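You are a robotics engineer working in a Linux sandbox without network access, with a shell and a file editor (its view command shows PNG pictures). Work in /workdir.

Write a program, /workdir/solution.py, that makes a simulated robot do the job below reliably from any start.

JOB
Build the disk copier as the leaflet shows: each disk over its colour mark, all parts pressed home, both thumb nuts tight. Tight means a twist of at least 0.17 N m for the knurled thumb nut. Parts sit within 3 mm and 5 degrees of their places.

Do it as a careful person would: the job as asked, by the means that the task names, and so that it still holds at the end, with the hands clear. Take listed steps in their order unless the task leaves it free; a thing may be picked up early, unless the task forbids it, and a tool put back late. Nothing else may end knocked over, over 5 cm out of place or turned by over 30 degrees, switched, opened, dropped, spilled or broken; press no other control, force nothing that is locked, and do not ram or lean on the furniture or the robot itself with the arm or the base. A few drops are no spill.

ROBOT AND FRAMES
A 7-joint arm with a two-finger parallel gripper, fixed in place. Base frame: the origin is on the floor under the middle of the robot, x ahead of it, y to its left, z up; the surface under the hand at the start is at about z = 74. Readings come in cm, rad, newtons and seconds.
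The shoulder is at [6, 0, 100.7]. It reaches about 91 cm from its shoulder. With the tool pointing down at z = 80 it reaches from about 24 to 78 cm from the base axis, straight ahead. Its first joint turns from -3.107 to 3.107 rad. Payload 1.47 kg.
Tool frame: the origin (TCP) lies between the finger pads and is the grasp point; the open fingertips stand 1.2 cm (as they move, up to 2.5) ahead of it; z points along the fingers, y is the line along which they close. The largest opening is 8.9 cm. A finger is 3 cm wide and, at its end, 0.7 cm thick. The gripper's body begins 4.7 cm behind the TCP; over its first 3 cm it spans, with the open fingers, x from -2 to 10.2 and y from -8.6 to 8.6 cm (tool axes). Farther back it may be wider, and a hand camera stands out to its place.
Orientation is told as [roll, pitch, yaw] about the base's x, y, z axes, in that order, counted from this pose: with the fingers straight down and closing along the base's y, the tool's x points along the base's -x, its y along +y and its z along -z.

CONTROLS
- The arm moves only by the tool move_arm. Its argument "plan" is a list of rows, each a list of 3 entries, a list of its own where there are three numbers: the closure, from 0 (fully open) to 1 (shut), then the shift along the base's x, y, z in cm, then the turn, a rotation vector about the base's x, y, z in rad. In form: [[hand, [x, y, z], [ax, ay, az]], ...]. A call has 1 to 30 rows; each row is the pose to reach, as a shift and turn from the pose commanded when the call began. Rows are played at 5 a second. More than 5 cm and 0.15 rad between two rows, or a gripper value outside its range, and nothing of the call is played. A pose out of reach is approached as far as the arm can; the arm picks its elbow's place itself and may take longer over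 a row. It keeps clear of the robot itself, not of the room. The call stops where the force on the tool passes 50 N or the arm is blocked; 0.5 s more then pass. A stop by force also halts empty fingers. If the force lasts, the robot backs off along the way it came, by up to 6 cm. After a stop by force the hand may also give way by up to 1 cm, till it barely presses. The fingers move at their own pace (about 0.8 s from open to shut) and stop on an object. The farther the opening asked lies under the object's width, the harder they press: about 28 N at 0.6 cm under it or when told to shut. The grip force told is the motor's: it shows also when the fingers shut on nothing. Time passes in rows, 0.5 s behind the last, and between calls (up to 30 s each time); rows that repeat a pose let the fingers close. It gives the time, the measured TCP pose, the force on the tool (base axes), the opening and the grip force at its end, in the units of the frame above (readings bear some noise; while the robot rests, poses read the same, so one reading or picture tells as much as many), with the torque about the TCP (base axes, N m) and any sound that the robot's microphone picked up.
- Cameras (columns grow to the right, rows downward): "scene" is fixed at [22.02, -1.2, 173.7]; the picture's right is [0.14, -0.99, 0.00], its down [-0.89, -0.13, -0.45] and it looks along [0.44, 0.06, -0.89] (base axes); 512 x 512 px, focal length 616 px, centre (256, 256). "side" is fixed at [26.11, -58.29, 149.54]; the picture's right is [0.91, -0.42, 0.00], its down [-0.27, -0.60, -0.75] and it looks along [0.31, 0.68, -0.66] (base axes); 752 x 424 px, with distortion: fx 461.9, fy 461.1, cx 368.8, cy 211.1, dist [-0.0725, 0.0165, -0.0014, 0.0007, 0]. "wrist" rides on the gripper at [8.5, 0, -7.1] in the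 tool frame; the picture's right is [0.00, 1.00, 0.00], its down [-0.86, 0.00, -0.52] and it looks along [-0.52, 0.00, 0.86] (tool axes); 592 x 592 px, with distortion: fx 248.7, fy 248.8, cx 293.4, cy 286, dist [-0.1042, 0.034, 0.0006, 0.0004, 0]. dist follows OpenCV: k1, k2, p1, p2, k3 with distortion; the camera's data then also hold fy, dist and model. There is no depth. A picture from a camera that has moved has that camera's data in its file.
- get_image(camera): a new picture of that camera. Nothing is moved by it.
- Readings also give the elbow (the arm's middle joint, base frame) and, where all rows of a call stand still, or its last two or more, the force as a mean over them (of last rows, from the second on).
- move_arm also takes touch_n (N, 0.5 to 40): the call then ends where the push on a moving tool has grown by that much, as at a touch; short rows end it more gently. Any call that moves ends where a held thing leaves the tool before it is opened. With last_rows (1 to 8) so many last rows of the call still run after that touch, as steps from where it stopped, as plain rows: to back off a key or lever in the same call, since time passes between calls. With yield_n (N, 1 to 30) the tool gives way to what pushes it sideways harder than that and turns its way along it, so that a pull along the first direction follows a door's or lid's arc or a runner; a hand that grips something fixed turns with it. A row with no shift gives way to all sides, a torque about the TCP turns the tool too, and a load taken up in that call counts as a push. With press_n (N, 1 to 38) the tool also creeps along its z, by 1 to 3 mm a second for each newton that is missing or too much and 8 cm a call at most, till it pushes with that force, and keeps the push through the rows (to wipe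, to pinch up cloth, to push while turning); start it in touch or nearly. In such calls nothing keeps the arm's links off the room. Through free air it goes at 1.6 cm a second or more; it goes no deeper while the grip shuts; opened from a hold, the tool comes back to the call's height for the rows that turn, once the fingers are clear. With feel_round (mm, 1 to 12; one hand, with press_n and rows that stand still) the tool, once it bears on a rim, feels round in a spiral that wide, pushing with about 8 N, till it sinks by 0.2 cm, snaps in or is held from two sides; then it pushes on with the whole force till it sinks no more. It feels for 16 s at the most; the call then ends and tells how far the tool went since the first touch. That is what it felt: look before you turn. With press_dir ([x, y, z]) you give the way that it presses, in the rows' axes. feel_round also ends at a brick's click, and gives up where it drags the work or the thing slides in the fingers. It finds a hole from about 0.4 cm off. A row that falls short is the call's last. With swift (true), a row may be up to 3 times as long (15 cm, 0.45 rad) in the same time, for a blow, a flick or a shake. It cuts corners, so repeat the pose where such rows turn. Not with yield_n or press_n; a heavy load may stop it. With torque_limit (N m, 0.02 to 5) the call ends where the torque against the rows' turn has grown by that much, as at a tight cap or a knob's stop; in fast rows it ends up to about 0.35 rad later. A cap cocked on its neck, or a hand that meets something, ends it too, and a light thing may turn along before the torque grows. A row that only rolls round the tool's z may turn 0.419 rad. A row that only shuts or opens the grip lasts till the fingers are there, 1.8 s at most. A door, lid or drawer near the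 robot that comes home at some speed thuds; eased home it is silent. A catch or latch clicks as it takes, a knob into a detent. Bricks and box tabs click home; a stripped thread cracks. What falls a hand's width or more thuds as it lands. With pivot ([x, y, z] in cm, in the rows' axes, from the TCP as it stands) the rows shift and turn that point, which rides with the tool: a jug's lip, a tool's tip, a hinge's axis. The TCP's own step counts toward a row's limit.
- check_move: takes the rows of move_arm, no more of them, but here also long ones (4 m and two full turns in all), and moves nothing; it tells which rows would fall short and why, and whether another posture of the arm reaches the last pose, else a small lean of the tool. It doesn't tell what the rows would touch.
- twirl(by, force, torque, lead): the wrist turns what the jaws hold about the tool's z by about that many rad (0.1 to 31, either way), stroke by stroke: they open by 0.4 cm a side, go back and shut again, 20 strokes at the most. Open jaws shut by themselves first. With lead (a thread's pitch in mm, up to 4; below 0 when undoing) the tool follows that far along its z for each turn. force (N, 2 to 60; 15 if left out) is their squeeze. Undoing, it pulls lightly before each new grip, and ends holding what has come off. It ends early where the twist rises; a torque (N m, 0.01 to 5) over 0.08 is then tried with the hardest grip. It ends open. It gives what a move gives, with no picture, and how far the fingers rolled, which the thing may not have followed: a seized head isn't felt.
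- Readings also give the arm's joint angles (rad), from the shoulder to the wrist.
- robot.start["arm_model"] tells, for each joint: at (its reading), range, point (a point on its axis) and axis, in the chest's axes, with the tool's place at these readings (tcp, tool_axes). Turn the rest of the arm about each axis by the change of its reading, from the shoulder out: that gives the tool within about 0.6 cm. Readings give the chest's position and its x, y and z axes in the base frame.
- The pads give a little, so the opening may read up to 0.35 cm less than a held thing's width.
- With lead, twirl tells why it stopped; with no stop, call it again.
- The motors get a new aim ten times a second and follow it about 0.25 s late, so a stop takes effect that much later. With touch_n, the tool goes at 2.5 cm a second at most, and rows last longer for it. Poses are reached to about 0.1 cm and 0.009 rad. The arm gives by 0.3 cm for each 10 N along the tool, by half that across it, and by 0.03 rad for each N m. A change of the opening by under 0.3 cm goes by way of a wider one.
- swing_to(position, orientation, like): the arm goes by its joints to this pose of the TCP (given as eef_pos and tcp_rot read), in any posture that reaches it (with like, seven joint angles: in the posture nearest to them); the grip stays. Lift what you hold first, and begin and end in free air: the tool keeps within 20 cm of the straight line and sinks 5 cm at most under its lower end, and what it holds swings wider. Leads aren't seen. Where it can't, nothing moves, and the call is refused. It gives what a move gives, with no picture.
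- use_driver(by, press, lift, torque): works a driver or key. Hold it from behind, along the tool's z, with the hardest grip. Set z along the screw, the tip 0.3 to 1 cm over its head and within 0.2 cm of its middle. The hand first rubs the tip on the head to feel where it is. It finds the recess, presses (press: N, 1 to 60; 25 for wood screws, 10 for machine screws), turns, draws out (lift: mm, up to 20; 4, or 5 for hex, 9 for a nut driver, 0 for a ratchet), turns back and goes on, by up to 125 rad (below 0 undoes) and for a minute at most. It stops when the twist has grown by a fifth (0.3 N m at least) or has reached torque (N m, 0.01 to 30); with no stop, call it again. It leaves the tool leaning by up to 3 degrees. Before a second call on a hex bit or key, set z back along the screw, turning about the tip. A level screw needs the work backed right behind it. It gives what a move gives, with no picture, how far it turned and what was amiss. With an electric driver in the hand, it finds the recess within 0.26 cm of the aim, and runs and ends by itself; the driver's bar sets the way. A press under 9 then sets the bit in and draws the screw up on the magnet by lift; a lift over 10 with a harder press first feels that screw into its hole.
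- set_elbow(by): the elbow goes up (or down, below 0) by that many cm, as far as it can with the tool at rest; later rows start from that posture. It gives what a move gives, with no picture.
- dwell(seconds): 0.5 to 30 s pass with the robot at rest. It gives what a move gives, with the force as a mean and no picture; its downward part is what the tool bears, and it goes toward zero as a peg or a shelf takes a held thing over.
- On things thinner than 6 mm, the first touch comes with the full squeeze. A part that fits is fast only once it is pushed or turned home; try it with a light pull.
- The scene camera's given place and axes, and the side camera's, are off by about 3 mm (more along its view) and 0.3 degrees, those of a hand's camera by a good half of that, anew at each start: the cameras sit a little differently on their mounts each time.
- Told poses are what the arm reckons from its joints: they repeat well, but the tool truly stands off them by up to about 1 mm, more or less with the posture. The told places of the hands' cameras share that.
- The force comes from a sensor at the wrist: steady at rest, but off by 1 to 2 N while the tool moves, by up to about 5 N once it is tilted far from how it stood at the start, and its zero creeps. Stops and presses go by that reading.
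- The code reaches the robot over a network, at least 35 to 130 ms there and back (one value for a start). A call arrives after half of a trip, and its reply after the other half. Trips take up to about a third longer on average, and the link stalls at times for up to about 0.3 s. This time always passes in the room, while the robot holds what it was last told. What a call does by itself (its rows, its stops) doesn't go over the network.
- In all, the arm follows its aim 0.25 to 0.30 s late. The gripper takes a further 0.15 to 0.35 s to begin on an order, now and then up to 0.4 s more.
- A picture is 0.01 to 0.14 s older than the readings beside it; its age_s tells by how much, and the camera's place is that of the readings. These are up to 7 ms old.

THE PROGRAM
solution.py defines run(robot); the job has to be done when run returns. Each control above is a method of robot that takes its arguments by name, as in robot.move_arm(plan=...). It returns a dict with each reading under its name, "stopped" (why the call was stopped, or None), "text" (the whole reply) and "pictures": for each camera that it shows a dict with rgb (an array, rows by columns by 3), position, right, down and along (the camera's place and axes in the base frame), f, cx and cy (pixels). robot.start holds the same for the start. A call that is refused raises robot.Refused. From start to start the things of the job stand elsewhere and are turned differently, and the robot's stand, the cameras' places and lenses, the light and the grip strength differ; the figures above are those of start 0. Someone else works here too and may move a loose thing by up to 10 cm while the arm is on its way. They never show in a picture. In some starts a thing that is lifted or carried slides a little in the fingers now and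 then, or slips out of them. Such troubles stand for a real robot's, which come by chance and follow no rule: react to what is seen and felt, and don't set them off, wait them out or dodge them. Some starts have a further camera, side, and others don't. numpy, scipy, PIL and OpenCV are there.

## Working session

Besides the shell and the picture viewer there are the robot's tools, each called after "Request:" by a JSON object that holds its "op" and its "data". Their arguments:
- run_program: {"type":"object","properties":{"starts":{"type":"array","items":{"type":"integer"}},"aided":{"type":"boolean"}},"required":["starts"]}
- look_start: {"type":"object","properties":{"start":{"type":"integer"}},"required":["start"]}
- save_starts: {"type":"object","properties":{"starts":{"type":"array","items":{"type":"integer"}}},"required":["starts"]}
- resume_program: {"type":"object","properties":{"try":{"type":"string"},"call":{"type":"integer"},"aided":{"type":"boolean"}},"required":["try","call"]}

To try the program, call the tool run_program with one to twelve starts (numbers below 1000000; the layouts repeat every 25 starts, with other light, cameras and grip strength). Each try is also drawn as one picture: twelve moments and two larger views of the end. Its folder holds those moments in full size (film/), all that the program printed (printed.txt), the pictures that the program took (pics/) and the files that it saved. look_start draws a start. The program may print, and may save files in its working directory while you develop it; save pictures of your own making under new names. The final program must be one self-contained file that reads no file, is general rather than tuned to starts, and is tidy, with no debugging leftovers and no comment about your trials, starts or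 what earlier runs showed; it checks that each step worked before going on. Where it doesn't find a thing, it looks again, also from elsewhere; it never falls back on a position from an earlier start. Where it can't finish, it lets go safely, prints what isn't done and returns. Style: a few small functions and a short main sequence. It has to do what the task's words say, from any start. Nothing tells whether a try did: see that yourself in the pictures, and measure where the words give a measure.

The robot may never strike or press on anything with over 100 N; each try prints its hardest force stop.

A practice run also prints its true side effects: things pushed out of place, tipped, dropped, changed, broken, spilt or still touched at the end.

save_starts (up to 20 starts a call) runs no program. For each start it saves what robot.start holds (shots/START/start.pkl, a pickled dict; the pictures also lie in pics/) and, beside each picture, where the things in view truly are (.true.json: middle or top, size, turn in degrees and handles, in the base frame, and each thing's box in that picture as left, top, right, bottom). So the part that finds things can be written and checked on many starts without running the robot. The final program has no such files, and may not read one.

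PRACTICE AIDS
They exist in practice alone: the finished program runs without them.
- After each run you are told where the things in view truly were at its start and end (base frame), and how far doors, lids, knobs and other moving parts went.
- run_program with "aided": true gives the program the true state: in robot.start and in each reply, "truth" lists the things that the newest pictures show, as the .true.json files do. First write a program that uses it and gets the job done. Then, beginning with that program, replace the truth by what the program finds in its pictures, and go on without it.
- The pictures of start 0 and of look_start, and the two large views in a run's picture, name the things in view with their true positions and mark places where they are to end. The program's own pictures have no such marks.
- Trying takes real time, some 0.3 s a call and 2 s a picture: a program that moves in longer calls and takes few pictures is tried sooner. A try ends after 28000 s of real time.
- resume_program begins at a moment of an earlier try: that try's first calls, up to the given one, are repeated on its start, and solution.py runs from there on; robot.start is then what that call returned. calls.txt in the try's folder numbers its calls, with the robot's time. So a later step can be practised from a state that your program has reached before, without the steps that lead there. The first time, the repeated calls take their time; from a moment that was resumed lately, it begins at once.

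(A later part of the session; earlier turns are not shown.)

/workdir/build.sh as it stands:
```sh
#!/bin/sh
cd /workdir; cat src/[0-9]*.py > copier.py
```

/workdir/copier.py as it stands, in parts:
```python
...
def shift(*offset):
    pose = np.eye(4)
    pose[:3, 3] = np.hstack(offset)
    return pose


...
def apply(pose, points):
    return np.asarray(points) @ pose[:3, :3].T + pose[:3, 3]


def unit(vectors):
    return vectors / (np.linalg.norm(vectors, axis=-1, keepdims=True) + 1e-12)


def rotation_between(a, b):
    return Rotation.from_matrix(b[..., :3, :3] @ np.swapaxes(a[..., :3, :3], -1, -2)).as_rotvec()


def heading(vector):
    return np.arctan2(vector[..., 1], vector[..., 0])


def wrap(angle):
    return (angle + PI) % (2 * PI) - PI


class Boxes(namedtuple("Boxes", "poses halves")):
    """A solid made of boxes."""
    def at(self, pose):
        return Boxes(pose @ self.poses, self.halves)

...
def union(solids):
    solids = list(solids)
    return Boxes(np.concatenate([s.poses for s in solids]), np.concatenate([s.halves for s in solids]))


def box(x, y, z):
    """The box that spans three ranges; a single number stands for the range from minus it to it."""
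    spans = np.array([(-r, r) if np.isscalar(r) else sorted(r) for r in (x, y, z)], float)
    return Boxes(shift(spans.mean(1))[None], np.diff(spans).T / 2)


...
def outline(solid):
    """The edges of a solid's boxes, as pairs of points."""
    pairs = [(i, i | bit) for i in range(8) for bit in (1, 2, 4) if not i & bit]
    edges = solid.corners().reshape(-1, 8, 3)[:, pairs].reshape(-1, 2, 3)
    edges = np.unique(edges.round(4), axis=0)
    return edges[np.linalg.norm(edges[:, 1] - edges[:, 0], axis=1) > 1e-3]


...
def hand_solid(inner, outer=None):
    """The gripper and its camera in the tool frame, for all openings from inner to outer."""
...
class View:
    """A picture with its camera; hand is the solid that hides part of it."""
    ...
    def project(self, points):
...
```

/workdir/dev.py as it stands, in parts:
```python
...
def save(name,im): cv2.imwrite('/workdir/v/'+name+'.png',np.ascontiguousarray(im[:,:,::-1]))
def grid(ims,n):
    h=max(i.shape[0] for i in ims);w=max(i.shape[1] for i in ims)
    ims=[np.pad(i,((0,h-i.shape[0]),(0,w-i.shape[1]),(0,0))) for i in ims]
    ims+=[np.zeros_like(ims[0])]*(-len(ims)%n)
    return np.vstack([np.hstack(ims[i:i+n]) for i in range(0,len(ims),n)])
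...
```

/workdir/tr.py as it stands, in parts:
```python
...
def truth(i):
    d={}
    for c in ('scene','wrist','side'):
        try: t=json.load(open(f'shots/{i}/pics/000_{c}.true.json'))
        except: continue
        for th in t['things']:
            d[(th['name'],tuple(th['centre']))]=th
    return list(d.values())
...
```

```bash
cd /workdir; cat src/20_parts.py; cat src/30_vision.py
```

```text
# ---------------------------------------------------------------- the kit

# solid: what it fills; edges: what shows of it; grips: boxes with the axis to pinch them along;
# alike: the turns that leave it the same; colour: how it is told from its surroundings.
Shape = namedtuple("Shape", "solid edges grips alike colour", defaults=((), (np.eye(4),), None))
HALF_TURNS = [turn(k * PI * Z) for k in range(2)]
DISK_COLOURS = ("red", "orange", "yellow", "green", "blue", "white")
DISK_X = -5.05 + 1.7 * np.arange(6)
POST_X, POST_TOP, STUD_TOP = 12.0, 14.6, 15.9
BOARD, SLAB = 2.4, 1.8

# Where each part ends on the base: x, y, z of its underside, yaw, and the z at which it enters.
SEATS = {
    "power module": (9.8, -2.8, 2.45, 0, 2.95), "heat sink": (9.8, 2.8, 2.45, 0, 2.95),
    "outer memory": (7.5, 0, 2.5, 0, 3.1), "inner memory": (5.6, 0, 2.5, 0, 3.1),
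    "fan": (-7.6, 0, 2.4, 0, 3.55),
    "boot stick": (-11.6, -3.5, 2.4, 0, 3.2), "dust filter": (-10.0, 0, 2.4, 0, 3.65),
    "back wall": (-0.8, 3.76, 1.4, 0, 2.4), "front wall": (-0.8, -3.76, 1.4, PI, 2.4),
    **{f"{c} disk": (x, 0, 2.7, 0, 10.2) for c, x in zip(DISK_COLOURS, DISK_X)},
    "top bar": (0, 0, POST_TOP, 0, STUD_TOP),
    "left nut": (-POST_X, 0, POST_TOP + 0.6, 0, STUD_TOP), "right nut": (POST_X, 0, POST_TOP + 0.6, 0, STUD_TOP),
}


def edges_of(*solids):
    return np.concatenate([outline(s) for s in solids])


def patch(x, y, z, half_x, half_y):
    return box((x - half_x, x + half_x), (y - half_y, y + half_y), (z, z))


def base_shape():
    rims = [(9.8, 2.8, 2.95, 1.5, 1.5), (9.8, -2.8, 2.95, 1.4, 1.8), (7.5, 0, 3.07, 0.39, 3.7),
            (5.6, 0, 3.07, 0.39, 3.7), (-7.6, 0, 3.52, 1.0, 3.32), (-10.0, 0, 3.64, 0.48, 3.45),
            (-11.57, -3.47, 3.17, 0.47, 0.9)]
    marks = [patch(x, -4.68, BOARD, 0.52, 0.38) for x in DISK_X]
    tongues = [patch(x, -0.71, 2.92, 0.13, 1.53) for x in DISK_X]
    slots = [patch(-0.79, y, BOARD, 5.22, 0.21) for y in (-3.77, 3.77)]
    body = box(12.95, 4.96, (0, BOARD - 0.05))
    sockets = [box((x - a, x + a), (y - b, y + b), (0, z)) for x, y, z, a, b in rims]
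    posts = [cylinder(r, (0, z), x) for x in (-POST_X, POST_X) for r, z in ((0.63, POST_TOP), (0.27, STUD_TOP))]
    rings = [ring(r, x, 0, z) for x in (-POST_X, POST_X) for r, z in ((0.6, POST_TOP), (0.15, STUD_TOP))]
    edges = edges_of(body, *marks, *tongues, *slots, *(patch(*rim) for rim in rims))
    return Shape(union([body, *sockets, *posts]), np.concatenate([edges, *rings]))


def tabbed_shape(thick, wide, high, tab, top, colour, prints=()):
    """A plate with a tab on its upper edge."""
    body, lug = box(thick / 2, wide / 2, (0, high)), box(thick / 2, tab, (high, top))
    path = [(-wide / 2, 0), (-wide / 2, high), (tab[0], high), (tab[0], top), (tab[1], top), (tab[1], high),
            (wide / 2, high), (wide / 2, 0)]
    a, b = (np.c_[np.full(8, side * thick / 2), path] for side in (-1, 1))
    edges = [np.stack(pair, axis=1) for pair in ((a, b), (a, np.roll(a, 1, 0)), (b, np.roll(b, 1, 0)))]
    both = union([body, lug])
    return Shape(both, np.concatenate(edges + [outline(p) for p in prints]),
                 [(both, 0), (body, 1), (lug, 1)], colour=colour)


def disk_shape(colour):
    faces = [box((x, x), 3.15, (0, 9.2)) for x in (-0.48, 0.48)]
    return tabbed_shape(0.96, 7.0, 10.0, (-2.9, -0.6), 11.5, colour, faces + [box((0.48, 0.48), 2.6, (2.3, 8.4))])


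def block_shape(x, y, z, colour, alike, prints=()):
    body = box(x / 2, y / 2, (0, z))
    return Shape(body, np.concatenate([outline(body), *prints]), [(body, axis) for axis in range(3)], alike, colour)


def sink_shape():
    quarters = [turn(k * PI / 2 * Z) for k in range(4)]
    slits = union(box((1.2, 1.2), (y - 0.08, y + 0.08), (0.4, 2.0)) for y in (-0.78, -0.26, 0.26, 0.78))
    return block_shape(2.4, 2.4, 2.0, "gold", quarters, [outline(slits.at(q)) for q in quarters])


def memory_shape():
    card = box(0.06, 3.4, (0, 3.0))
    chips = [box(0.15, (y - 0.7, y + 0.7), (0.9, 2.6)) for y in (-2.5, -0.83, 0.83, 2.5)]
    body = box(0.15, 3.4, (0, 3.0))
    return Shape(union([card, *chips]), edges_of(card, *chips), [(body, 0), (card, 1)], colour="blue")


def wall_shape():
    plate = box(5.2, 0.2, (0, 8.8))
    ribs = [box((max(x - 0.3, -5.2), min(x + 0.3, 5.2)), (-0.6, -0.2), (1.2, 8.2)) for x in np.arange(-3, 4) * 1.7]
    return Shape(union([plate, *ribs]), outline(plate), [(box(5.2, (-0.6, 0.2), (0, 8.8)), 1)], colour="grey")


def nut_shape():
    rings = [ring(r, 0, 0, z, n) for z in (0, 1.0) for r, n in ((1.25, 16), (0.26, 6))]
    return Shape(cylinder(1.25, (0, 1.0)), np.concatenate(rings), [(box(1.25, 1.25, (0, 1.0)), 1)], colour="gold")


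def slab_shape(*prints):
    body = box(7.3, 13.4, (0, SLAB))
    return Shape(body, edges_of(body, *prints))


SHAPES = {
    "base": base_shape(),
    "rack": slab_shape(),
    "tray": slab_shape(patch(-4.4, 7.0, SLAB, 0.8, 3.05)),
    "power module": block_shape(2.2, 3.0, 1.8, "black", HALF_TURNS, [ring(0.42, 0, y, 1.8, 8) for y in (-0.7, 0.7)]),
    "heat sink": sink_shape(),
    "outer memory": memory_shape(), "inner memory": memory_shape(),
    "fan": block_shape(1.5, 6.0, 6.0, "black", HALF_TURNS),
    "boot stick": block_shape(0.8, 1.7, 4.5, "purple", [np.eye(4)]),
    "dust filter": tabbed_shape(0.5, 6.2, 6.2, (-1.1, 1.1), 7.8, "white"),
    "back wall": wall_shape(), "front wall": wall_shape(),
    **{f"{c} disk": disk_shape(c) for c in DISK_COLOURS},
    "top bar": block_shape(26.2, 4.8, 0.6, "dark", HALF_TURNS, [ring(0.35, x, 0, 0.6, 8) for x in (-POST_X, POST_X)]),
    "left nut": nut_shape(), "right nut": nut_shape(),
}

# The slots of the rack and the tray, in their frames.
DISK_SLOTS = [flat(x, 9.0, 0.4, 0) for x in 2.4 * (np.arange(6) - 2.5)]
SLOTS = {
    "back wall": ("rack", flat(0, 0.4, 0.4, 0)), "front wall": ("rack", flat(0, -5.1, 0.4, 0)),
    "dust filter": ("rack", flat(0, -11.0, 0.4, PI / 2)), "boot stick": ("tray", flat(-4.9, -9.4, 1.0, 0)),
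    "inner memory": ("tray", flat(0.5, 7.1, 0.8, 0)), "outer memory": ("tray", flat(4.5, 7.1, 0.8, 0)),
}


def fingertip(opening):
    """How far the fingertips stand ahead of the TCP."""
    return np.sqrt(5.14 ** 2 - (opening / 2 - 1) ** 2) - 2.59


def hand_solid(inner, outer=None):
    """The gripper and its camera in the tool frame, for all openings from inner to outer."""
    outer = inner if outer is None else outer
    tip, a, b = max(fingertip(inner), fingertip(outer)), inner / 2, outer / 2
    finger = union([box(1.5, (a, b + 0.7), (tip - 4.7, tip)), box(0.85, (a, b + 1.3), (tip - 4.7, tip - 0.95)),
                    box(1.4, (a, b + 1.7), (-5, tip - 3.9)), box(1.4, (a, b + 3.3), (-6, tip - 5.0)),
                    box(1.4, (a, 5.1 + 0.41 * outer), (-9, tip - 6.0))])
    body = [box((-2.1, 3.0), 5.2, (-7.7, -4.7)), box((-2.6, 3.2), 5.2, (-10, -7.7)), box((-3.1, 3.5), 5.0, (-12.5, -10)),
            box(3.75, 4.7, (-29, -12.5)), box((7.0, 10.8), 1.5, (-10.4, -6.4)), box((3, 8), 0.6, (-12.8, -9))]
    return union([finger, finger.at(turn(PI * Z)), *body])


# ---------------------------------------------------------------- pictures

class View:
    """A picture with its camera; hand is the solid that hides part of it."""

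    def __init__(self, picture, hand=None):
        u, _, vt = np.linalg.svd(np.array([picture[k] for k in ("right", "down", "along")]).T)
        self.told = shift(picture["position"])
        self.told[:3, :3] = u @ vt
        self.pose, self.hand = self.told, hand
        self.focal = np.array([picture["f"], picture.get("fy", picture["f"])])
        self.centre = np.array([picture["cx"], picture["cy"]]) - 0.5
        self.dist = picture.get("dist", np.zeros(5))
        self.rgb = np.asarray(picture["rgb"], np.float32)
        self.eye = self.pose[:3, 3]

    def correct(self, mount):
        self.pose = self.told @ mount
        self.eye = self.pose[:3, 3]
        return self

    def project(self, points):
        local = (points - self.eye) @ self.pose[:3, :3]
        depth = np.maximum(local[..., 2], 1e-3)
        x, y = local[..., 0] / depth, local[..., 1] / depth
        k1, k2, p1, p2, k3 = self.dist
        r = x * x + y * y
        bend = 1 + r * (k1 + r * (k2 + r * k3))
        bent = [x * bend + 2 * p1 * x * y + p2 * (r + 2 * x * x), y * bend + p1 * (r + 2 * y * y) + 2 * p2 * x * y]
        return np.clip(np.stack(bent, -1) * self.focal + self.centre, -1e4, 1e4)

    def frames(self, points, border=3):
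        pixels = self.project(points)
        return ((pixels > border) & (pixels < np.array(self.rgb.shape[1::-1]) - 1 - border)).all(-1)

    def shows(self, points, solids):
        solids = solids if self.hand is None else union([solids, self.hand])
        seen = self.frames(points)
        seen[seen] = ray_hits(self.eye, points[seen] - self.eye, solids, 0.01) > 0.999
        return seen


def sample(image, pixels):
    grid = pixels.reshape(len(pixels), -1, 2).astype(np.float32)
    values = cv2.remap(image, grid, None, cv2.INTER_LINEAR, borderMode=cv2.BORDER_REPLICATE)
    return values.reshape(pixels.shape[:-1] + image.shape[2:])


def edge_points(edges, spacing):
    """Points along the edges, and the edges' directions there."""
    along = edges[:, 1] - edges[:, 0]
    counts = np.maximum(1, np.round(np.linalg.norm(along, axis=1) / spacing)).astype(int)
    which = np.repeat(np.arange(len(edges)), counts)
    share = np.concatenate([(np.arange(c) + 0.5) / c for c in counts])
    return edges[which, 0] + along[which] * share[:, None], unit(along[which])


STEP = 0.5      # px between the samples of an edge profile


def edge_profiles(view, points, tangents, width):
    """How strong an edge the picture has beside each point, from 0 to 1, and the way across it."""
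    pixels = view.project(points)
    along = unit(view.project(points + 0.01 * tangents) - pixels)
    across = along[:, ::-1] * (1, -1)
    offsets = np.arange(-width - 1, width + 2) * STEP
    line = pixels[:, None] + offsets[:, None] * across[:, None]
    colours = sum(sample(view.rgb, line + k * along[:, None]) for k in (-1, 0, 1)) / 3
    level = (colours[:, 2:] + colours[:, :-2]).mean(-1) / 2
    return np.linalg.norm(colours[:, 2:] - colours[:, :-2], axis=-1) / (level + 40), across


Match = namedtuple("Match", "pose share count")      # share: of its edge points, how many were found


def twist(centre, amounts):
    """The motion by a shift and a turn about a centre."""
    return shift(centre + amounts[:3]) @ turn(amounts[3:]) @ shift(-centre)


def loose(xy, yaw, z=0.02, lean=0.001):
    """How far off a standing thing's pose may be: one row for each way that it can move."""
    return np.diag([xy, xy, z, lean, lean, yaw])


def observe(views, points, tangents, solids, motions, scale):
    """Edge profiles at the points that show, and the px by which each of the motions carries them."""
    shown = [(view, view.shows(points, solids)) for view in views]
    shown = [(view, seen) for view, seen in shown if seen.any()]
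    if not shown:
        return np.zeros((0, 25)), np.zeros((0, len(motions)))
    slides = [np.stack([view.project(points[seen] + 1e-3 * m[seen]) - view.project(points[seen]) for m in motions], 1)
              * 1e3 for view, seen in shown]
    spread = scale * np.percentile(np.linalg.norm(np.concatenate(slides), axis=(1, 2)), 80)
    width = int(np.clip(2 * spread / STEP, 12, 120))
    found = [edge_profiles(view, points[seen], tangents[seen], width) for view, seen in shown]
    return (np.concatenate([strength for strength, _ in found]),
            np.concatenate([np.einsum("nki,ni->nk", s, across) for s, (_, across) in zip(slides, found)]))


def best_amounts(profiles, slopes, prior, scale):
    """A narrowing random search for the amounts of motion that bring most points on to edges."""
    random = np.random.default_rng(0)
    keep = random.permutation(len(profiles))[:900]
    support, slopes = profiles[keep] / (profiles[keep] + 0.15), slopes[keep] / STEP
    rows, middle = np.arange(len(support))[:, None], support.shape[1] // 2
    tries = np.zeros((1, len(prior)))
    for count, size in ((1500, 1.0), (500, 0.35), (300, 0.12), (200, 0.05)):
        blur = np.clip(0.2 * size * scale * np.median(np.linalg.norm(slopes, axis=1)), 0.6, 4)
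        sharp = ndimage.gaussian_filter1d(support, blur, axis=1) - ndimage.gaussian_filter1d(support, 7, axis=1)
        sharp[:, [0, -1]] = 0
        fresh = tries[np.arange(count) % len(tries)] + size * scale * random.normal(size=(count, len(prior)))
        tries = np.concatenate([tries, fresh])
        places = np.clip(np.rint(slopes @ tries.T).astype(int) + middle, 0, 2 * middle)
        scores = sharp[rows, places].mean(0) * np.exp(-0.02 * ((tries + prior) ** 2).sum(1))
        tries = tries[np.argsort(-scores)[:12]]
    return tries[0]


def nearest_edges(profiles):
    """For each profile, how many px off its nearest clear edge lies, and how clear it is."""
    offsets = (np.arange(profiles.shape[1]) - profiles.shape[1] // 2) * STEP
    peaks = np.where(profiles >= ndimage.maximum_filter1d(profiles, 3, axis=1), profiles / (profiles + 0.15), 0)
    at = np.clip((peaks * np.exp(-offsets ** 2 / 4.5)).argmax(1), 1, len(offsets) - 2)
    rows = np.arange(len(profiles))
    a, b, c = (profiles[rows, at + k] for k in (-1, 0, 1))
    fine = np.clip((a - c) / (2 * (a - 2 * b + c) - 1e-9), -1, 1)
    return offsets[at] + fine * STEP, np.clip((b - 0.03) / 0.07, 0, 1)


def polish(offsets, weights, slopes, prior):
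    """Robust least squares for the amounts of motion that close the offsets."""
    amounts = np.zeros(len(prior))
    for _ in range(8):
        w = weights / (1 + ((offsets - slopes @ amounts) / 0.6) ** 2)
        amounts = np.linalg.solve(slopes.T @ (w[:, None] * slopes) + 4 * np.eye(len(prior)),
                                  slopes.T @ (w * offsets) - 4 * prior)
    return amounts


def fit(shape, pose, views, others, doubt, centre=None, searches=(1.0, 0.3)):
    """Moves a shape, within the doubt about its pose, till its edges lie on those of the views."""
    length = np.linalg.norm(shape.edges[:, 1] - shape.edges[:, 0], axis=1).sum()
    points, tangents = edge_points(shape.edges, np.clip(length / 500, 0.2, 0.6))
    centre = apply(pose, middle_of(shape)) if centre is None else centre
    total, now = np.zeros(len(doubt)), pose
    for scale in (*searches, 0, 0):
        world = apply(now, points)
        motions = [way[:3] + np.cross(way[3:], world - centre) for way in doubt]
        profiles, slopes = observe(views, world, tangents @ now[:3, :3].T, union([others, shape.solid.at(now)]),
                                   motions, scale)
        if len(profiles) < 12:
            return Match(pose, 0.0, 0)
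        if scale:
            total += best_amounts(profiles, slopes, total, scale)
        else:
            offsets, weights = nearest_edges(profiles)
            amounts = polish(offsets, weights, slopes, total)
            total += amounts
        now = twist(centre, total @ doubt) @ pose
    return Match(now, float((weights * np.exp(-(offsets - slopes @ amounts) ** 2 / 1.0)).mean()), len(weights))


def middle_of(shape):
    corners = shape.solid.corners()
    return (corners.min(0) + corners.max(0)) / 2
```

```bash
cd /workdir; cat ex.py dev.py ov.py t1.py tr.py; ls v runs
```

```text
"""exploration helpers"""
import numpy as np
from scipy.spatial.transform import Rotation as Rot
R0=np.diag([-1.,1,-1]); PI=np.pi
def rpy(R): return Rot.from_matrix(R@R0).as_euler('xyz').tolist()
def ori(yaw,pitch=0,roll=0):
    return (Rot.from_euler('z',yaw)*Rot.from_euler('y',pitch)*Rot.from_euler('x',roll)).as_matrix()@R0
class A:
    def __init__(s,robot): s.r=robot; s.c=0; s.see(robot.start)
    def see(s,r):
        s.last=r; s.p=np.array(r['eef_pos']); s.R=Rot.from_euler('xyz',r['tcp_rot']).as_matrix()@R0; return r
    def show(s,tag=''):
        r=s.last; print(tag,r['time_s'],r['eef_pos'],r['tcp_rot'],'F',r['contact_force'],'T',r['ft_torque'],'o',r['opening'],r['grasp_force'],r['stopped'],
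          [l for l in r['text'].split('\n') if l.split(':')[0] not in ('time_s','eef_pos','tcp_rot','contact_force','ft_torque','opening','grasp_force','joint angles','elbow','chest position','chest axes') and not l.startswith('joints allow')],flush=True)
    def swing(s,p,R,like=None):
        if like is None:
            j1=np.arctan2(p[1],p[0]-6); yaw=rpy(R)[2]
            like=[j1,0.3,0,1.5,0,1.3,(j1-yaw)%(2*PI)-PI]
        return s.see(s.r.swing_to(position=[float(v) for v in p],orientation=rpy(R),like=[float(v) for v in like]))
    def go(s,p,R=None,step=4.,**kw):
        d=np.asarray(p,float)-s.p; w=np.zeros(3) if R is None else Rot.from_matrix(R@s.R.T).as_rotvec()
        n=int(min(30,max(1,np.ceil(max(np.linalg.norm(d)/step,np.linalg.norm(w)/0.14)))))
        return s.see(s.r.move_arm(plan=[[s.c,(d*k/n).tolist(),(w*k/n).tolist()] for k in range(1,n+1)],**kw))
    def by(s,d,**kw): return s.go(s.p+d,**kw)
    def grip(s,c):
        s.c=c; return s.see(s.r.move_arm(plan=[[c,[0,0,0],[0,0,0]]]))
    def pic(s,c='wrist'): return s.r.get_image(camera=c)['pictures'][c]
"""dev helpers: pictures, projection, triangulation"""
import numpy as np, cv2, json, glob
from scipy.spatial.transform import Rotation as Rot
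from scipy.optimize import least_squares
np.set_printoptions(precision=3,suppress=True,linewidth=160)
def loadpic(path):
    d=json.load(open(path[:-4]+'.json'))
    d={k:(np.array(v,float) if isinstance(v,list) else v) for k,v in d.items()}
    d['rgb']=cv2.imread(path)[:,:,::-1].copy(); d['path']=path
    return d
def axes(p):
    u,_,vt=np.linalg.svd(np.array([p['right'],p['down'],p['along']])); return u@vt
def KD(p): return np.array([[p['f'],0,p['cx']],[0,p.get('fy',p['f']),p['cy']],[0,0,1]]),np.array(p.get('dist',np.zeros(5)),float)
def proj(p,X):
    c=(np.asarray(X,float)-p['position'])@axes(p).T
    x,y=c[...,0]/c[...,2],c[...,1]/c[...,2]; K,(k1,k2,p1,p2,k3)=KD(p); r=x*x+y*y
    g=1+r*(k1+r*(k2+r*k3))
    return np.stack([K[0,0]*(x*g+2*p1*x*y+p2*(r+2*x*x))+K[0,2],K[1,1]*(y*g+p1*(r+2*y*y)+2*p2*x*y)+K[1,2]],-1)
def ray(p,uv):
    K,D=KD(p)
    n=cv2.undistortPointsIter(np.asarray(uv,float).reshape(-1,1,2),K,D,None,None,(3,50,1e-9)).reshape(-1,2)
    d=np.c_[n,np.ones(len(n))]@axes(p); return d/np.linalg.norm(d,axis=1)[:,None]
def onz(p,uv,z):
    d=ray(p,uv); return p['position']+d*((z-p['position'][2])/d[:,2])[:,None]
def tri(ps,uvs):
    A=np.zeros((3,3));b=np.zeros(3)
    for p,uv in zip(ps,uvs):
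        d=ray(p,uv)[0];M=np.eye(3)-np.outer(d,d);A+=M;b+=M@p['position']
    return np.linalg.solve(A,b)
def rect(p,o,ex,ey,xr,yr,s):
    """plane picture; x right, y up; s px per cm"""
    xs=np.arange(xr[0],xr[1],1/s); ys=np.arange(yr[1],yr[0],-1/s)
    X=np.asarray(o,float)+xs[None,:,None]*np.asarray(ex,float)+ys[:,None,None]*np.asarray(ey,float)
    uv=proj(p,X).astype(np.float32)
    return cv2.remap(p['rgb'],uv[...,0],uv[...,1],cv2.INTER_CUBIC)
def ticks(im,xr,yr,s,step=1):
    im=np.ascontiguousarray(im)
    for x in np.arange(np.ceil(xr[0]/step)*step,xr[1],step):
        u=int(round((x-xr[0])*s)); cv2.putText(im,f'{x:g}',(u+2,12),0,0.4,(255,0,255),1)
        for y in np.arange(np.ceil(yr[0]/step)*step,yr[1],step):
            v=int(round((yr[1]-y)*s)); cv2.drawMarker(im,(u,v),(255,0,255),0,5,1)
    for y in np.arange(np.ceil(yr[0]/step)*step,yr[1],step):
        cv2.putText(im,f'{y:g}',(2,int(round((yr[1]-y)*s))-2),0,0.4,(255,0,255),1)
    return im
def save(name,im): cv2.imwrite('/workdir/v/'+name+'.png',np.ascontiguousarray(im[:,:,::-1]))
def grid(ims,n):
    h=max(i.shape[0] for i in ims);w=max(i.shape[1] for i in ims)
    ims=[np.pad(i,((0,h-i.shape[0]),(0,w-i.shape[1]),(0,0))) for i in ims]
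    ims+=[np.zeros_like(ims[0])]*(-len(ims)%n)
    return np.vstack([np.hstack(ims[i:i+n]) for i in range(0,len(ims),n)])
def pics(run,cam='wrist'): return [loadpic(f) for f in sorted(glob.glob(f'/workdir/runs/{run}*/pics/*_{cam}.png'))]
from copier import *
import dev
def overlay(v,shape,pose,others=None,n=420,pad=1.25):
    p,t=edge_points(shape.edges,.25); p=apply(pose,p); s=shape.solid.at(pose)
    ok=v.shows(p,s if others is None else union([s,others]))
    u=v.project(p); c=(u.min(0)+u.max(0))/2; r=min(300,max(np.ptp(u,axis=0).max()/2*pad,12)); k=n/2/r
    im=cv2.warpAffine(v.rgb.astype(np.uint8),np.array([[k,0,n/2-k*c[0]],[0,k,n/2-k*c[1]]]),(n,n),flags=cv2.INTER_CUBIC)
    for a in ((u[ok]-c)*k+n/2).round().astype(int): cv2.circle(im,tuple(a.tolist()),1,(255,0,60),-1)
    return im
def show(T): return np.r_[T[:3,3],np.degrees(Rotation.from_matrix(T[:3,:3]).as_euler('xyz'))].round(2).tolist()
from ov import *
import time
V=[]
for p in dev.pics('005'):
    v=View(p); tool=v.told@inverse(np.array([[0,-.8563,-.5165,8.5],[1,0,0,0],[0,-.5165,.8563,-7.03],[0,0,0,1]])); v.hand=hand_solid(8.88); v.hand=Boxes(v.hand.poses[:-2],v.hand.halves[:-2]).at(tool)
    V.append(v.correct(shift(.034,-.05,-.22)@turn([.003,.001,.002])))
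D=np.radians
W={'base':flat(63.87,3.52,74,D(-90.6)),'rack':flat(60.9,26.7,74,D(-88)),'tray':flat(67.3,-18.6,74,D(-89)),'top bar':flat(74.8,4,75.2,D(-90)),'fan':flat(51.7,6.5,74,D(169)),'power module':flat(74,-28.9,74,D(73)),
 'left nut':flat(56.6,-25.4,75.8,0),'right nut':flat(46.7,7,74,0),'heat sink':flat(79.2,6.5,75.2,D(32))@turn(PI/2*Y)@shift(0,0,-1)}
for n,(h,s) in SLOTS.items(): W[n]=W[h]@s
for c,s in zip('orange white green red blue yellow'.split(),DISK_SLOTS): W[c+' disk']=W['rack']@s
out=[]
for n in W:
    o=union(SHAPES[k].solid.at(W[k]) for k in W if k!=n); c=apply(W[n],middle_of(SHAPES[n]))
    vs=sorted([v for v in V if v.frames(c) and v.project(c)[1]<400],key=lambda v:np.linalg.norm(v.eye-c))[:7]
    t=time.time(); m=fit(SHAPES[n],W[n],vs,o,loose(1 if 'nut' in n else .3,.05,.1,.01)); W[n]=m.pose
    h=SLOTS[n][0] if n in SLOTS else 'rack' if 'disk' in n else None
    print(n,show(inverse(W[h])@m.pose if h else m.pose),round(m.share,2),m.count,round(time.time()-t,2))
    if n in ('base','fan','power module','left nut','heat sink','back wall','dust filter','boot stick','inner memory','yellow disk','top bar','tray'): out.append(overlay(vs[1 if n in('base','yellow disk') else 0],SHAPES[n],m.pose,o))
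dev.save('a',dev.grid(out,4))
import json,glob,sys,pickle
def truth(i):
    d={}
    for c in ('scene','wrist','side'):
        try: t=json.load(open(f'shots/{i}/pics/000_{c}.true.json'))
        except: continue
        for th in t['things']:
            d[(th['name'],tuple(th['centre']))]=th
    return list(d.values())
if __name__=='__main__':
    names={}
    for i in range(25):
        for th in truth(i):
            names.setdefault(th['name'],[]).append((i,th))
    for n,l in names.items():
        print(n, l[0][1]['size'], set(k for _,t in l for k in t))
        if len(sys.argv)>1 and any(a in n for a in sys.argv[1:]):
            for i,t in l: print('  ',i,t['centre'],t['size'],t['yaw'],t['tilt'],t['foot_top_z'])
runs:
003_start2
004_start0
005_start0
006_start0
007_start0

v:
a.png
b.png
c.png
d.png
```

View /workdir/start0/pics/000_scene.png

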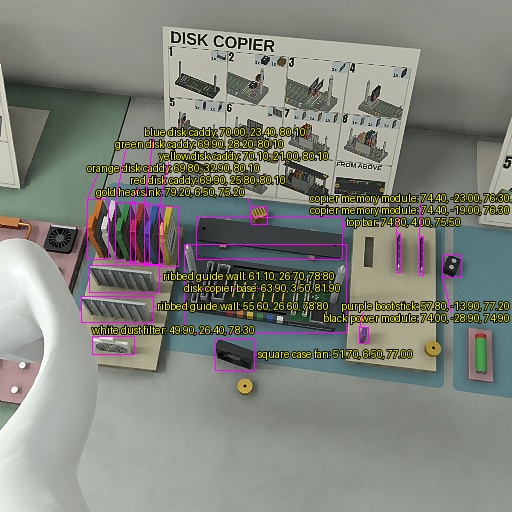

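```bash
cd /workdir; python -c "
from tr import *
import pickle,numpy as np
for t in truth(7): print(t)
s=pickle.load(open('shots/7/start.pkl','rb'))
print({k:v for k,v in s.items() if k not in('pictures','text')})
"; ls runs/005_start0 runs/005_start0/pics | head -60; ls pics
```

```text
{'name': 'disk copier base', 'centre': [56.8, -6.0, 81.9], 'size': [26.0, 10.0, 15.9], 'yaw': -90.0, 'tilt': 0, 'foot_top_z': [74.0, 89.9], 'box': [341, 191, 432, 306]}
{'name': 'ribbed guide wall', 'centre': [62.5, 17.6, 78.8], 'size': [10.4, 0.8, 8.8], 'yaw': -90.0, 'tilt': 1, 'foot_top_z': [74.4, 83.2], 'box': [341, 161, 365, 203]}
{'name': 'ribbed guide wall', 'centre': [57.0, 17.6, 78.8], 'size': [10.4, 0.8, 8.8], 'yaw': -90.0, 'tilt': 1, 'foot_top_z': [74.4, 83.2], 'box': [324, 169, 348, 210]}
{'name': 'square case fan', 'centre': [65.3, -42.1, 77.0], 'size': [1.5, 6.0, 6.0], 'yaw': -4.0, 'tilt': 0, 'foot_top_z': [74.0, 80.0], 'box': [494, 327, 521, 362]}
{'name': 'white dust filter', 'centre': [51.3, 17.6, 78.3], 'size': [0.5, 6.2, 7.8], 'yaw': 0.0, 'tilt': 0, 'foot_top_z': [74.4, 82.2], 'box': [312, 189, 326, 215]}
{'name': 'top bar', 'centre': [68.6, -5.9, 75.5], 'size': [26.2, 4.8, 0.6], 'yaw': -85.0, 'tilt': 0, 'foot_top_z': [75.2, 75.8], 'box': [382, 203, 463, 274]}
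{'name': 'copier memory module', 'centre': [69.3, -29.4, 76.3], 'size': [0.3, 6.8, 3.0], 'yaw': -90.0, 'tilt': 1, 'foot_top_z': [74.8, 77.8], 'box': [472, 287, 495, 306]}
{'name': 'copier memory module', 'centre': [69.3, -33.4, 76.3], 'size': [0.3, 6.8, 3.0], 'yaw': -90.0, 'tilt': 1, 'foot_top_z': [74.8, 77.8], 'box': [483, 299, 506, 319]}
{'name': 'gold heat sink', 'centre': [64.7, -5.8, 75.0], 'size': [2.4, 2.4, 2.0], 'yaw': -92.0, 'tilt': 0, 'foot_top_z': [74.0, 76.0], 'box': [403, 238, 416, 251]}
{'name': 'black power module', 'centre': [48.4, -8.7, 74.9], 'size': [2.2, 3.0, 1.8], 'yaw': -26.0, 'tilt': 0, 'foot_top_z': [74.0, 75.8], 'box': [359, 274, 369, 289]}
{'name': 'purple boot stick', 'centre': [52.8, -23.9, 77.2], 'size': [0.8, 1.7, 4.5], 'yaw': -90.0, 'tilt': 0, 'foot_top_z': [75.0, 79.5], 'box': [411, 306, 419, 318]}
{'name': 'red disk caddy', 'centre': [71.3, 16.4, 80.1], 'size': [1.0, 7.0, 11.5], 'yaw': -90.0, 'tilt': 0, 'foot_top_z': [74.4, 85.9], 'box': [371, 154, 394, 186]}
{'name': 'orange disk caddy', 'centre': [71.3, 23.6, 80.1], 'size': [1.0, 7.0, 11.5], 'yaw': -90.0, 'tilt': 0, 'foot_top_z': [74.4, 85.9], 'box': [356, 139, 378, 172]}
{'name': 'yellow disk caddy', 'centre': [71.3, 11.6, 80.1], 'size': [1.0, 7.0, 11.5], 'yaw': -90.0, 'tilt': 0, 'foot_top_z': [74.4, 85.9], 'box': [380, 164, 404, 197]}
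{'name': 'green disk caddy', 'centre': [71.3, 18.8, 80.1], 'size': [1.0, 7.0, 11.5], 'yaw': -90.0, 'tilt': 0, 'foot_top_z': [74.4, 85.9], 'box': [365, 149, 388, 182]}
{'name': 'blue disk caddy', 'centre': [71.3, 14.0, 80.1], 'size': [1.0, 7.0, 11.5], 'yaw': -90.0, 'tilt': 0, 'foot_top_z': [74.4, 85.9], 'box': [375, 159, 399, 192]}
{'stopped': None, 'time_s': 0.0, 'eef_pos': [46.1, 27.0, 102.86], 'tcp_rot': [0.0, 0.0, 0.0], 'contact_force': [0.0, 0.0, 0.0], 'ft_torque': [0.0, 0.0, 0.0], 'opening': 8.9, 'grasp_force': 0.0, 'joint angles': [0.545, 0.016, 0.049, 1.847, 0.0, 1.279, -2.548], 'elbow': [10.7, 3.21, 129.91], 'chest position': [-0.01, 0.0, 100.7], 'chest axes': [[1.0, 0.0, 0.0], [0.0, 1.0, 0.0], [0.0, 0.0, 1.0]], 'arm_model': {'at': [0.54472, 0.01484, 0.04852, 1.84638, -0.0007, 1.28002, -2.54818], 'range': [[-3.05433, 3.05433], [-2.02458, 2.05949], [-3.05433, 3.05433], [-0.05236, 3.15905], [-3.05433, 3.05433], [-1.65806, 3.10669], [-3.05433, 3.05433]], 'point': [[6.0, 0.0, 0.0], [6.0, 0.0, 0.0], [6.37, 0.23, 29.3], [10.73, 3.16, 29.22], [39.77, 22.75, 26.83], [39.77, 22.75, 26.83], [46.08, 27.0, 17.14]], 'axis': [[0.0, 0.0, 1.0], [-0.5181, 0.8553, 0.0], [0.0127, 0.0077, 0.9999], [-0.5591, 0.8291, 0.0007], [0.7943, 0.5358, -0.2864], [-0.5592, 0.829, 0.0001], [0.0002, 0.0002, -1.0]], 'slides': [False, False, False, False, False, False, False], 'tcp': [46.08, 27.0, 2.16], 'tool_axes': [[-1.0, 0.0, -0.0002], [0.0, 1.0, 0.0002], [0.0002, 0.0002, -1.0]]}}
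runs/005_start0:
calls.txt
film
film.png
pics
printed.txt
solution.py

runs/005_start0/pics:
000_scene.json
000_scene.png
000_side.json
000_side.png
000_wrist.json
000_wrist.png
005_wrist.json
005_wrist.png
007_wrist.json
007_wrist.png
009_wrist.json
009_wrist.png
016_wrist.json
016_wrist.png
018_wrist.json
018_wrist.png
020_wrist.json
020_wrist.png
023_wrist.json
023_wrist.png
025_wrist.json
025_wrist.png
027_wrist.json
027_wrist.png
030_wrist.json
030_wrist.png
032_wrist.json
032_wrist.png
034_wrist.json
034_wrist.png
037_wrist.json
037_wrist.png
039_wrist.json
039_wrist.png
041_wrist.json
041_wrist.png
043_wrist.json
043_wrist.png
046_wrist.json
046_wrist.png
048_wrist.json
048_wrist.png
050_wrist.json
050_wrist.png
052_wrist.json
052_wrist.png
055_wrist.json
055_wrist.png
057_wrist.json
057_wrist.png
059_wrist.json
```

```bash
cd /workdir; cat > src/40_arm.py <<'EOF'
# ---------------------------------------------------------------- the arm

def frame(origin, axes):
    pose = shift(origin)
    u, _, vt = np.linalg.svd(np.transpose(axes))
    pose[:3, :3] = u @ vt
    return pose


class Linkage:
    """The arm's kinematics, for many postures at once."""

    def __init__(self, start):
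        model, chest = start["arm_model"], frame(start["chest position"], start["chest axes"])
        self.zero, self.limits = np.array(model["at"]), np.array(model["range"])
        self.points, self.axes = apply(chest, model["point"]), unit(np.array(model["axis"]) @ chest[:3, :3].T)
        self.tool = chest @ frame(model["tcp"], model["tool_axes"])
        pitch = self.axes[5]
        fore, wrist = (frame(self.points[5], [np.cross(pitch, along), pitch, along]) for along in self.axes[[4, 6]])
        self.links = union([box(5, 7.5, (-22, 5)).at(fore), box(8, 7.5, (-40, -20)).at(fore),
                            box((-4.5, 12.2), 5, (-6, 8)).at(wrist)])
        self.carriers = [4, 4, 5]

    def motions(self, joints):
        """How each link has moved since the start."""
        turns = Rotation.from_rotvec(((joints - self.zero)[..., None] * self.axes).reshape(-1, 3))
        steps = np.tile(np.eye(4), (len(joints), 7, 1, 1))
        steps[..., :3, :3] = turns.as_matrix().reshape(-1, 7, 3, 3)
        steps[..., :3, 3] = self.points - np.einsum("njab,jb->nja", steps[..., :3, :3], self.points)
        for j in range(1, 7):
            steps[:, j] = steps[:, j - 1] @ steps[:, j]
        return steps

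    def tools(self, joints):
        return self.motions(joints)[:, -1] @ self.tool

    def link_poses(self, joints):
        return self.motions(joints)[:, self.carriers] @ self.links.poses

    def solve(self, poses):
        """Postures with the elbow up for the tool's poses, and their margin to the limits (below 0: none)."""
        joints = np.tile([0, 0.5, 0, 1.4, 0, 1.2, 0.0], (len(poses), 1))
        joints[:, 0] = heading(poses[:, :3, 3] - 25 * poses[:, :3, 2] - self.points[0])
        joints[:, 6] = joints[:, 0] - heading(poses[:, :3, 0])
        for _ in range(10):
            motions = self.motions(joints)
            tools = motions[:, -1] @ self.tool
            axes = np.einsum("njab,jb->nja", motions[..., :3, :3], self.axes)
            points = np.einsum("njab,jb->nja", motions[..., :3, :3], self.points) + motions[..., :3, 3]
            slopes = np.concatenate([np.cross(axes, tools[:, None, :3, 3] - points) / 30, axes], axis=2)
            slopes[:, 2] = 0
            error = np.c_[(poses - tools)[:, :3, 3] / 30, rotation_between(tools, poses)]
            step = slopes @ np.linalg.solve(slopes.swapaxes(1, 2) @ slopes + 1e-3 * np.eye(6), error[..., None])
            joints += np.clip(step[..., 0], -0.5, 0.5)
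            joints[:, 3] = np.maximum(joints[:, 3], 0.55)
        joints[:, 6] = wrap(joints[:, 6])
        margins = np.c_[joints - self.limits[:, 0], self.limits[:, 1] - joints,
                        joints[:, 3] - 0.62, joints[:, 5] - 0.15, 1.9 - abs(joints[:, 4])]
        return joints, np.where(np.linalg.norm(error, axis=1) < 0.003, margins.min(1), -1)
EOF
./build.sh; cat > t2.py <<'EOF'
from copier import *
import dev,pickle,time
out=[]
for i in (0,7,3,12):
    s=pickle.load(open(f'shots/{i}/start.pkl','rb')); L=Linkage(s); q=np.array([s['joint angles']])
    T=L.tools(q); print(T[0,:3,3],s['eef_pos'],q,L.solve(T))
    B=union([Boxes(L.link_poses(q)[0],L.links.halves),hand_solid(8.88).at(T[0])])
    for c in ('scene','side'):
        if c not in s['pictures']: continue
        v=View(s['pictures'][c]); im=v.rgb.astype(np.uint8).copy()
        for e in outline(B):
            u=v.project(e).round().astype(int); cv2.line(im,tuple(u[0].tolist()),tuple(u[1].tolist()),(255,0,0),1)
        out.append(im)
dev.save('a',dev.grid(out,3))
t=time.time(); L.solve(np.tile(T,(500,1,1))); print(time.time()-t)
EOF
python t2.py
```

```text
[ 39.542  27.334 108.244] [39.53, 27.32, 108.22] [[ 0.688 -0.157 -0.005  1.881  0.     1.417 -2.457]] (array([[ 0.683, -0.157,  0.   ,  1.881,  0.001,  1.417, -2.458]]), array([0.597]))
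[ 46.05   27.049 102.785] [46.1, 27.0, 102.86] [[ 0.545  0.016  0.049  1.847  0.     1.279 -2.548]] (array([[ 0.594,  0.016,  0.   ,  1.847,  0.001,  1.279, -2.549]]), array([0.506]))
[ 39.77  -23.696 106.21 ] [39.78, -23.66, 106.13] [[-0.703 -0.229  0.08   2.009  0.019  1.36   2.513]] (array([[-0.612, -0.228,  0.   ,  2.009,  0.   ,  1.36 ,  2.529]]), array([0.525]))
[ 35.872  29.254 108.807] [35.92, 29.27, 108.79] [[ 0.728 -0.208  0.042  1.916  0.007  1.428 -2.377]] (array([[ 0.776, -0.208,  0.   ,  1.916, -0.002,  1.428, -2.369]]), array([0.685]))
0.05031585693359375
```

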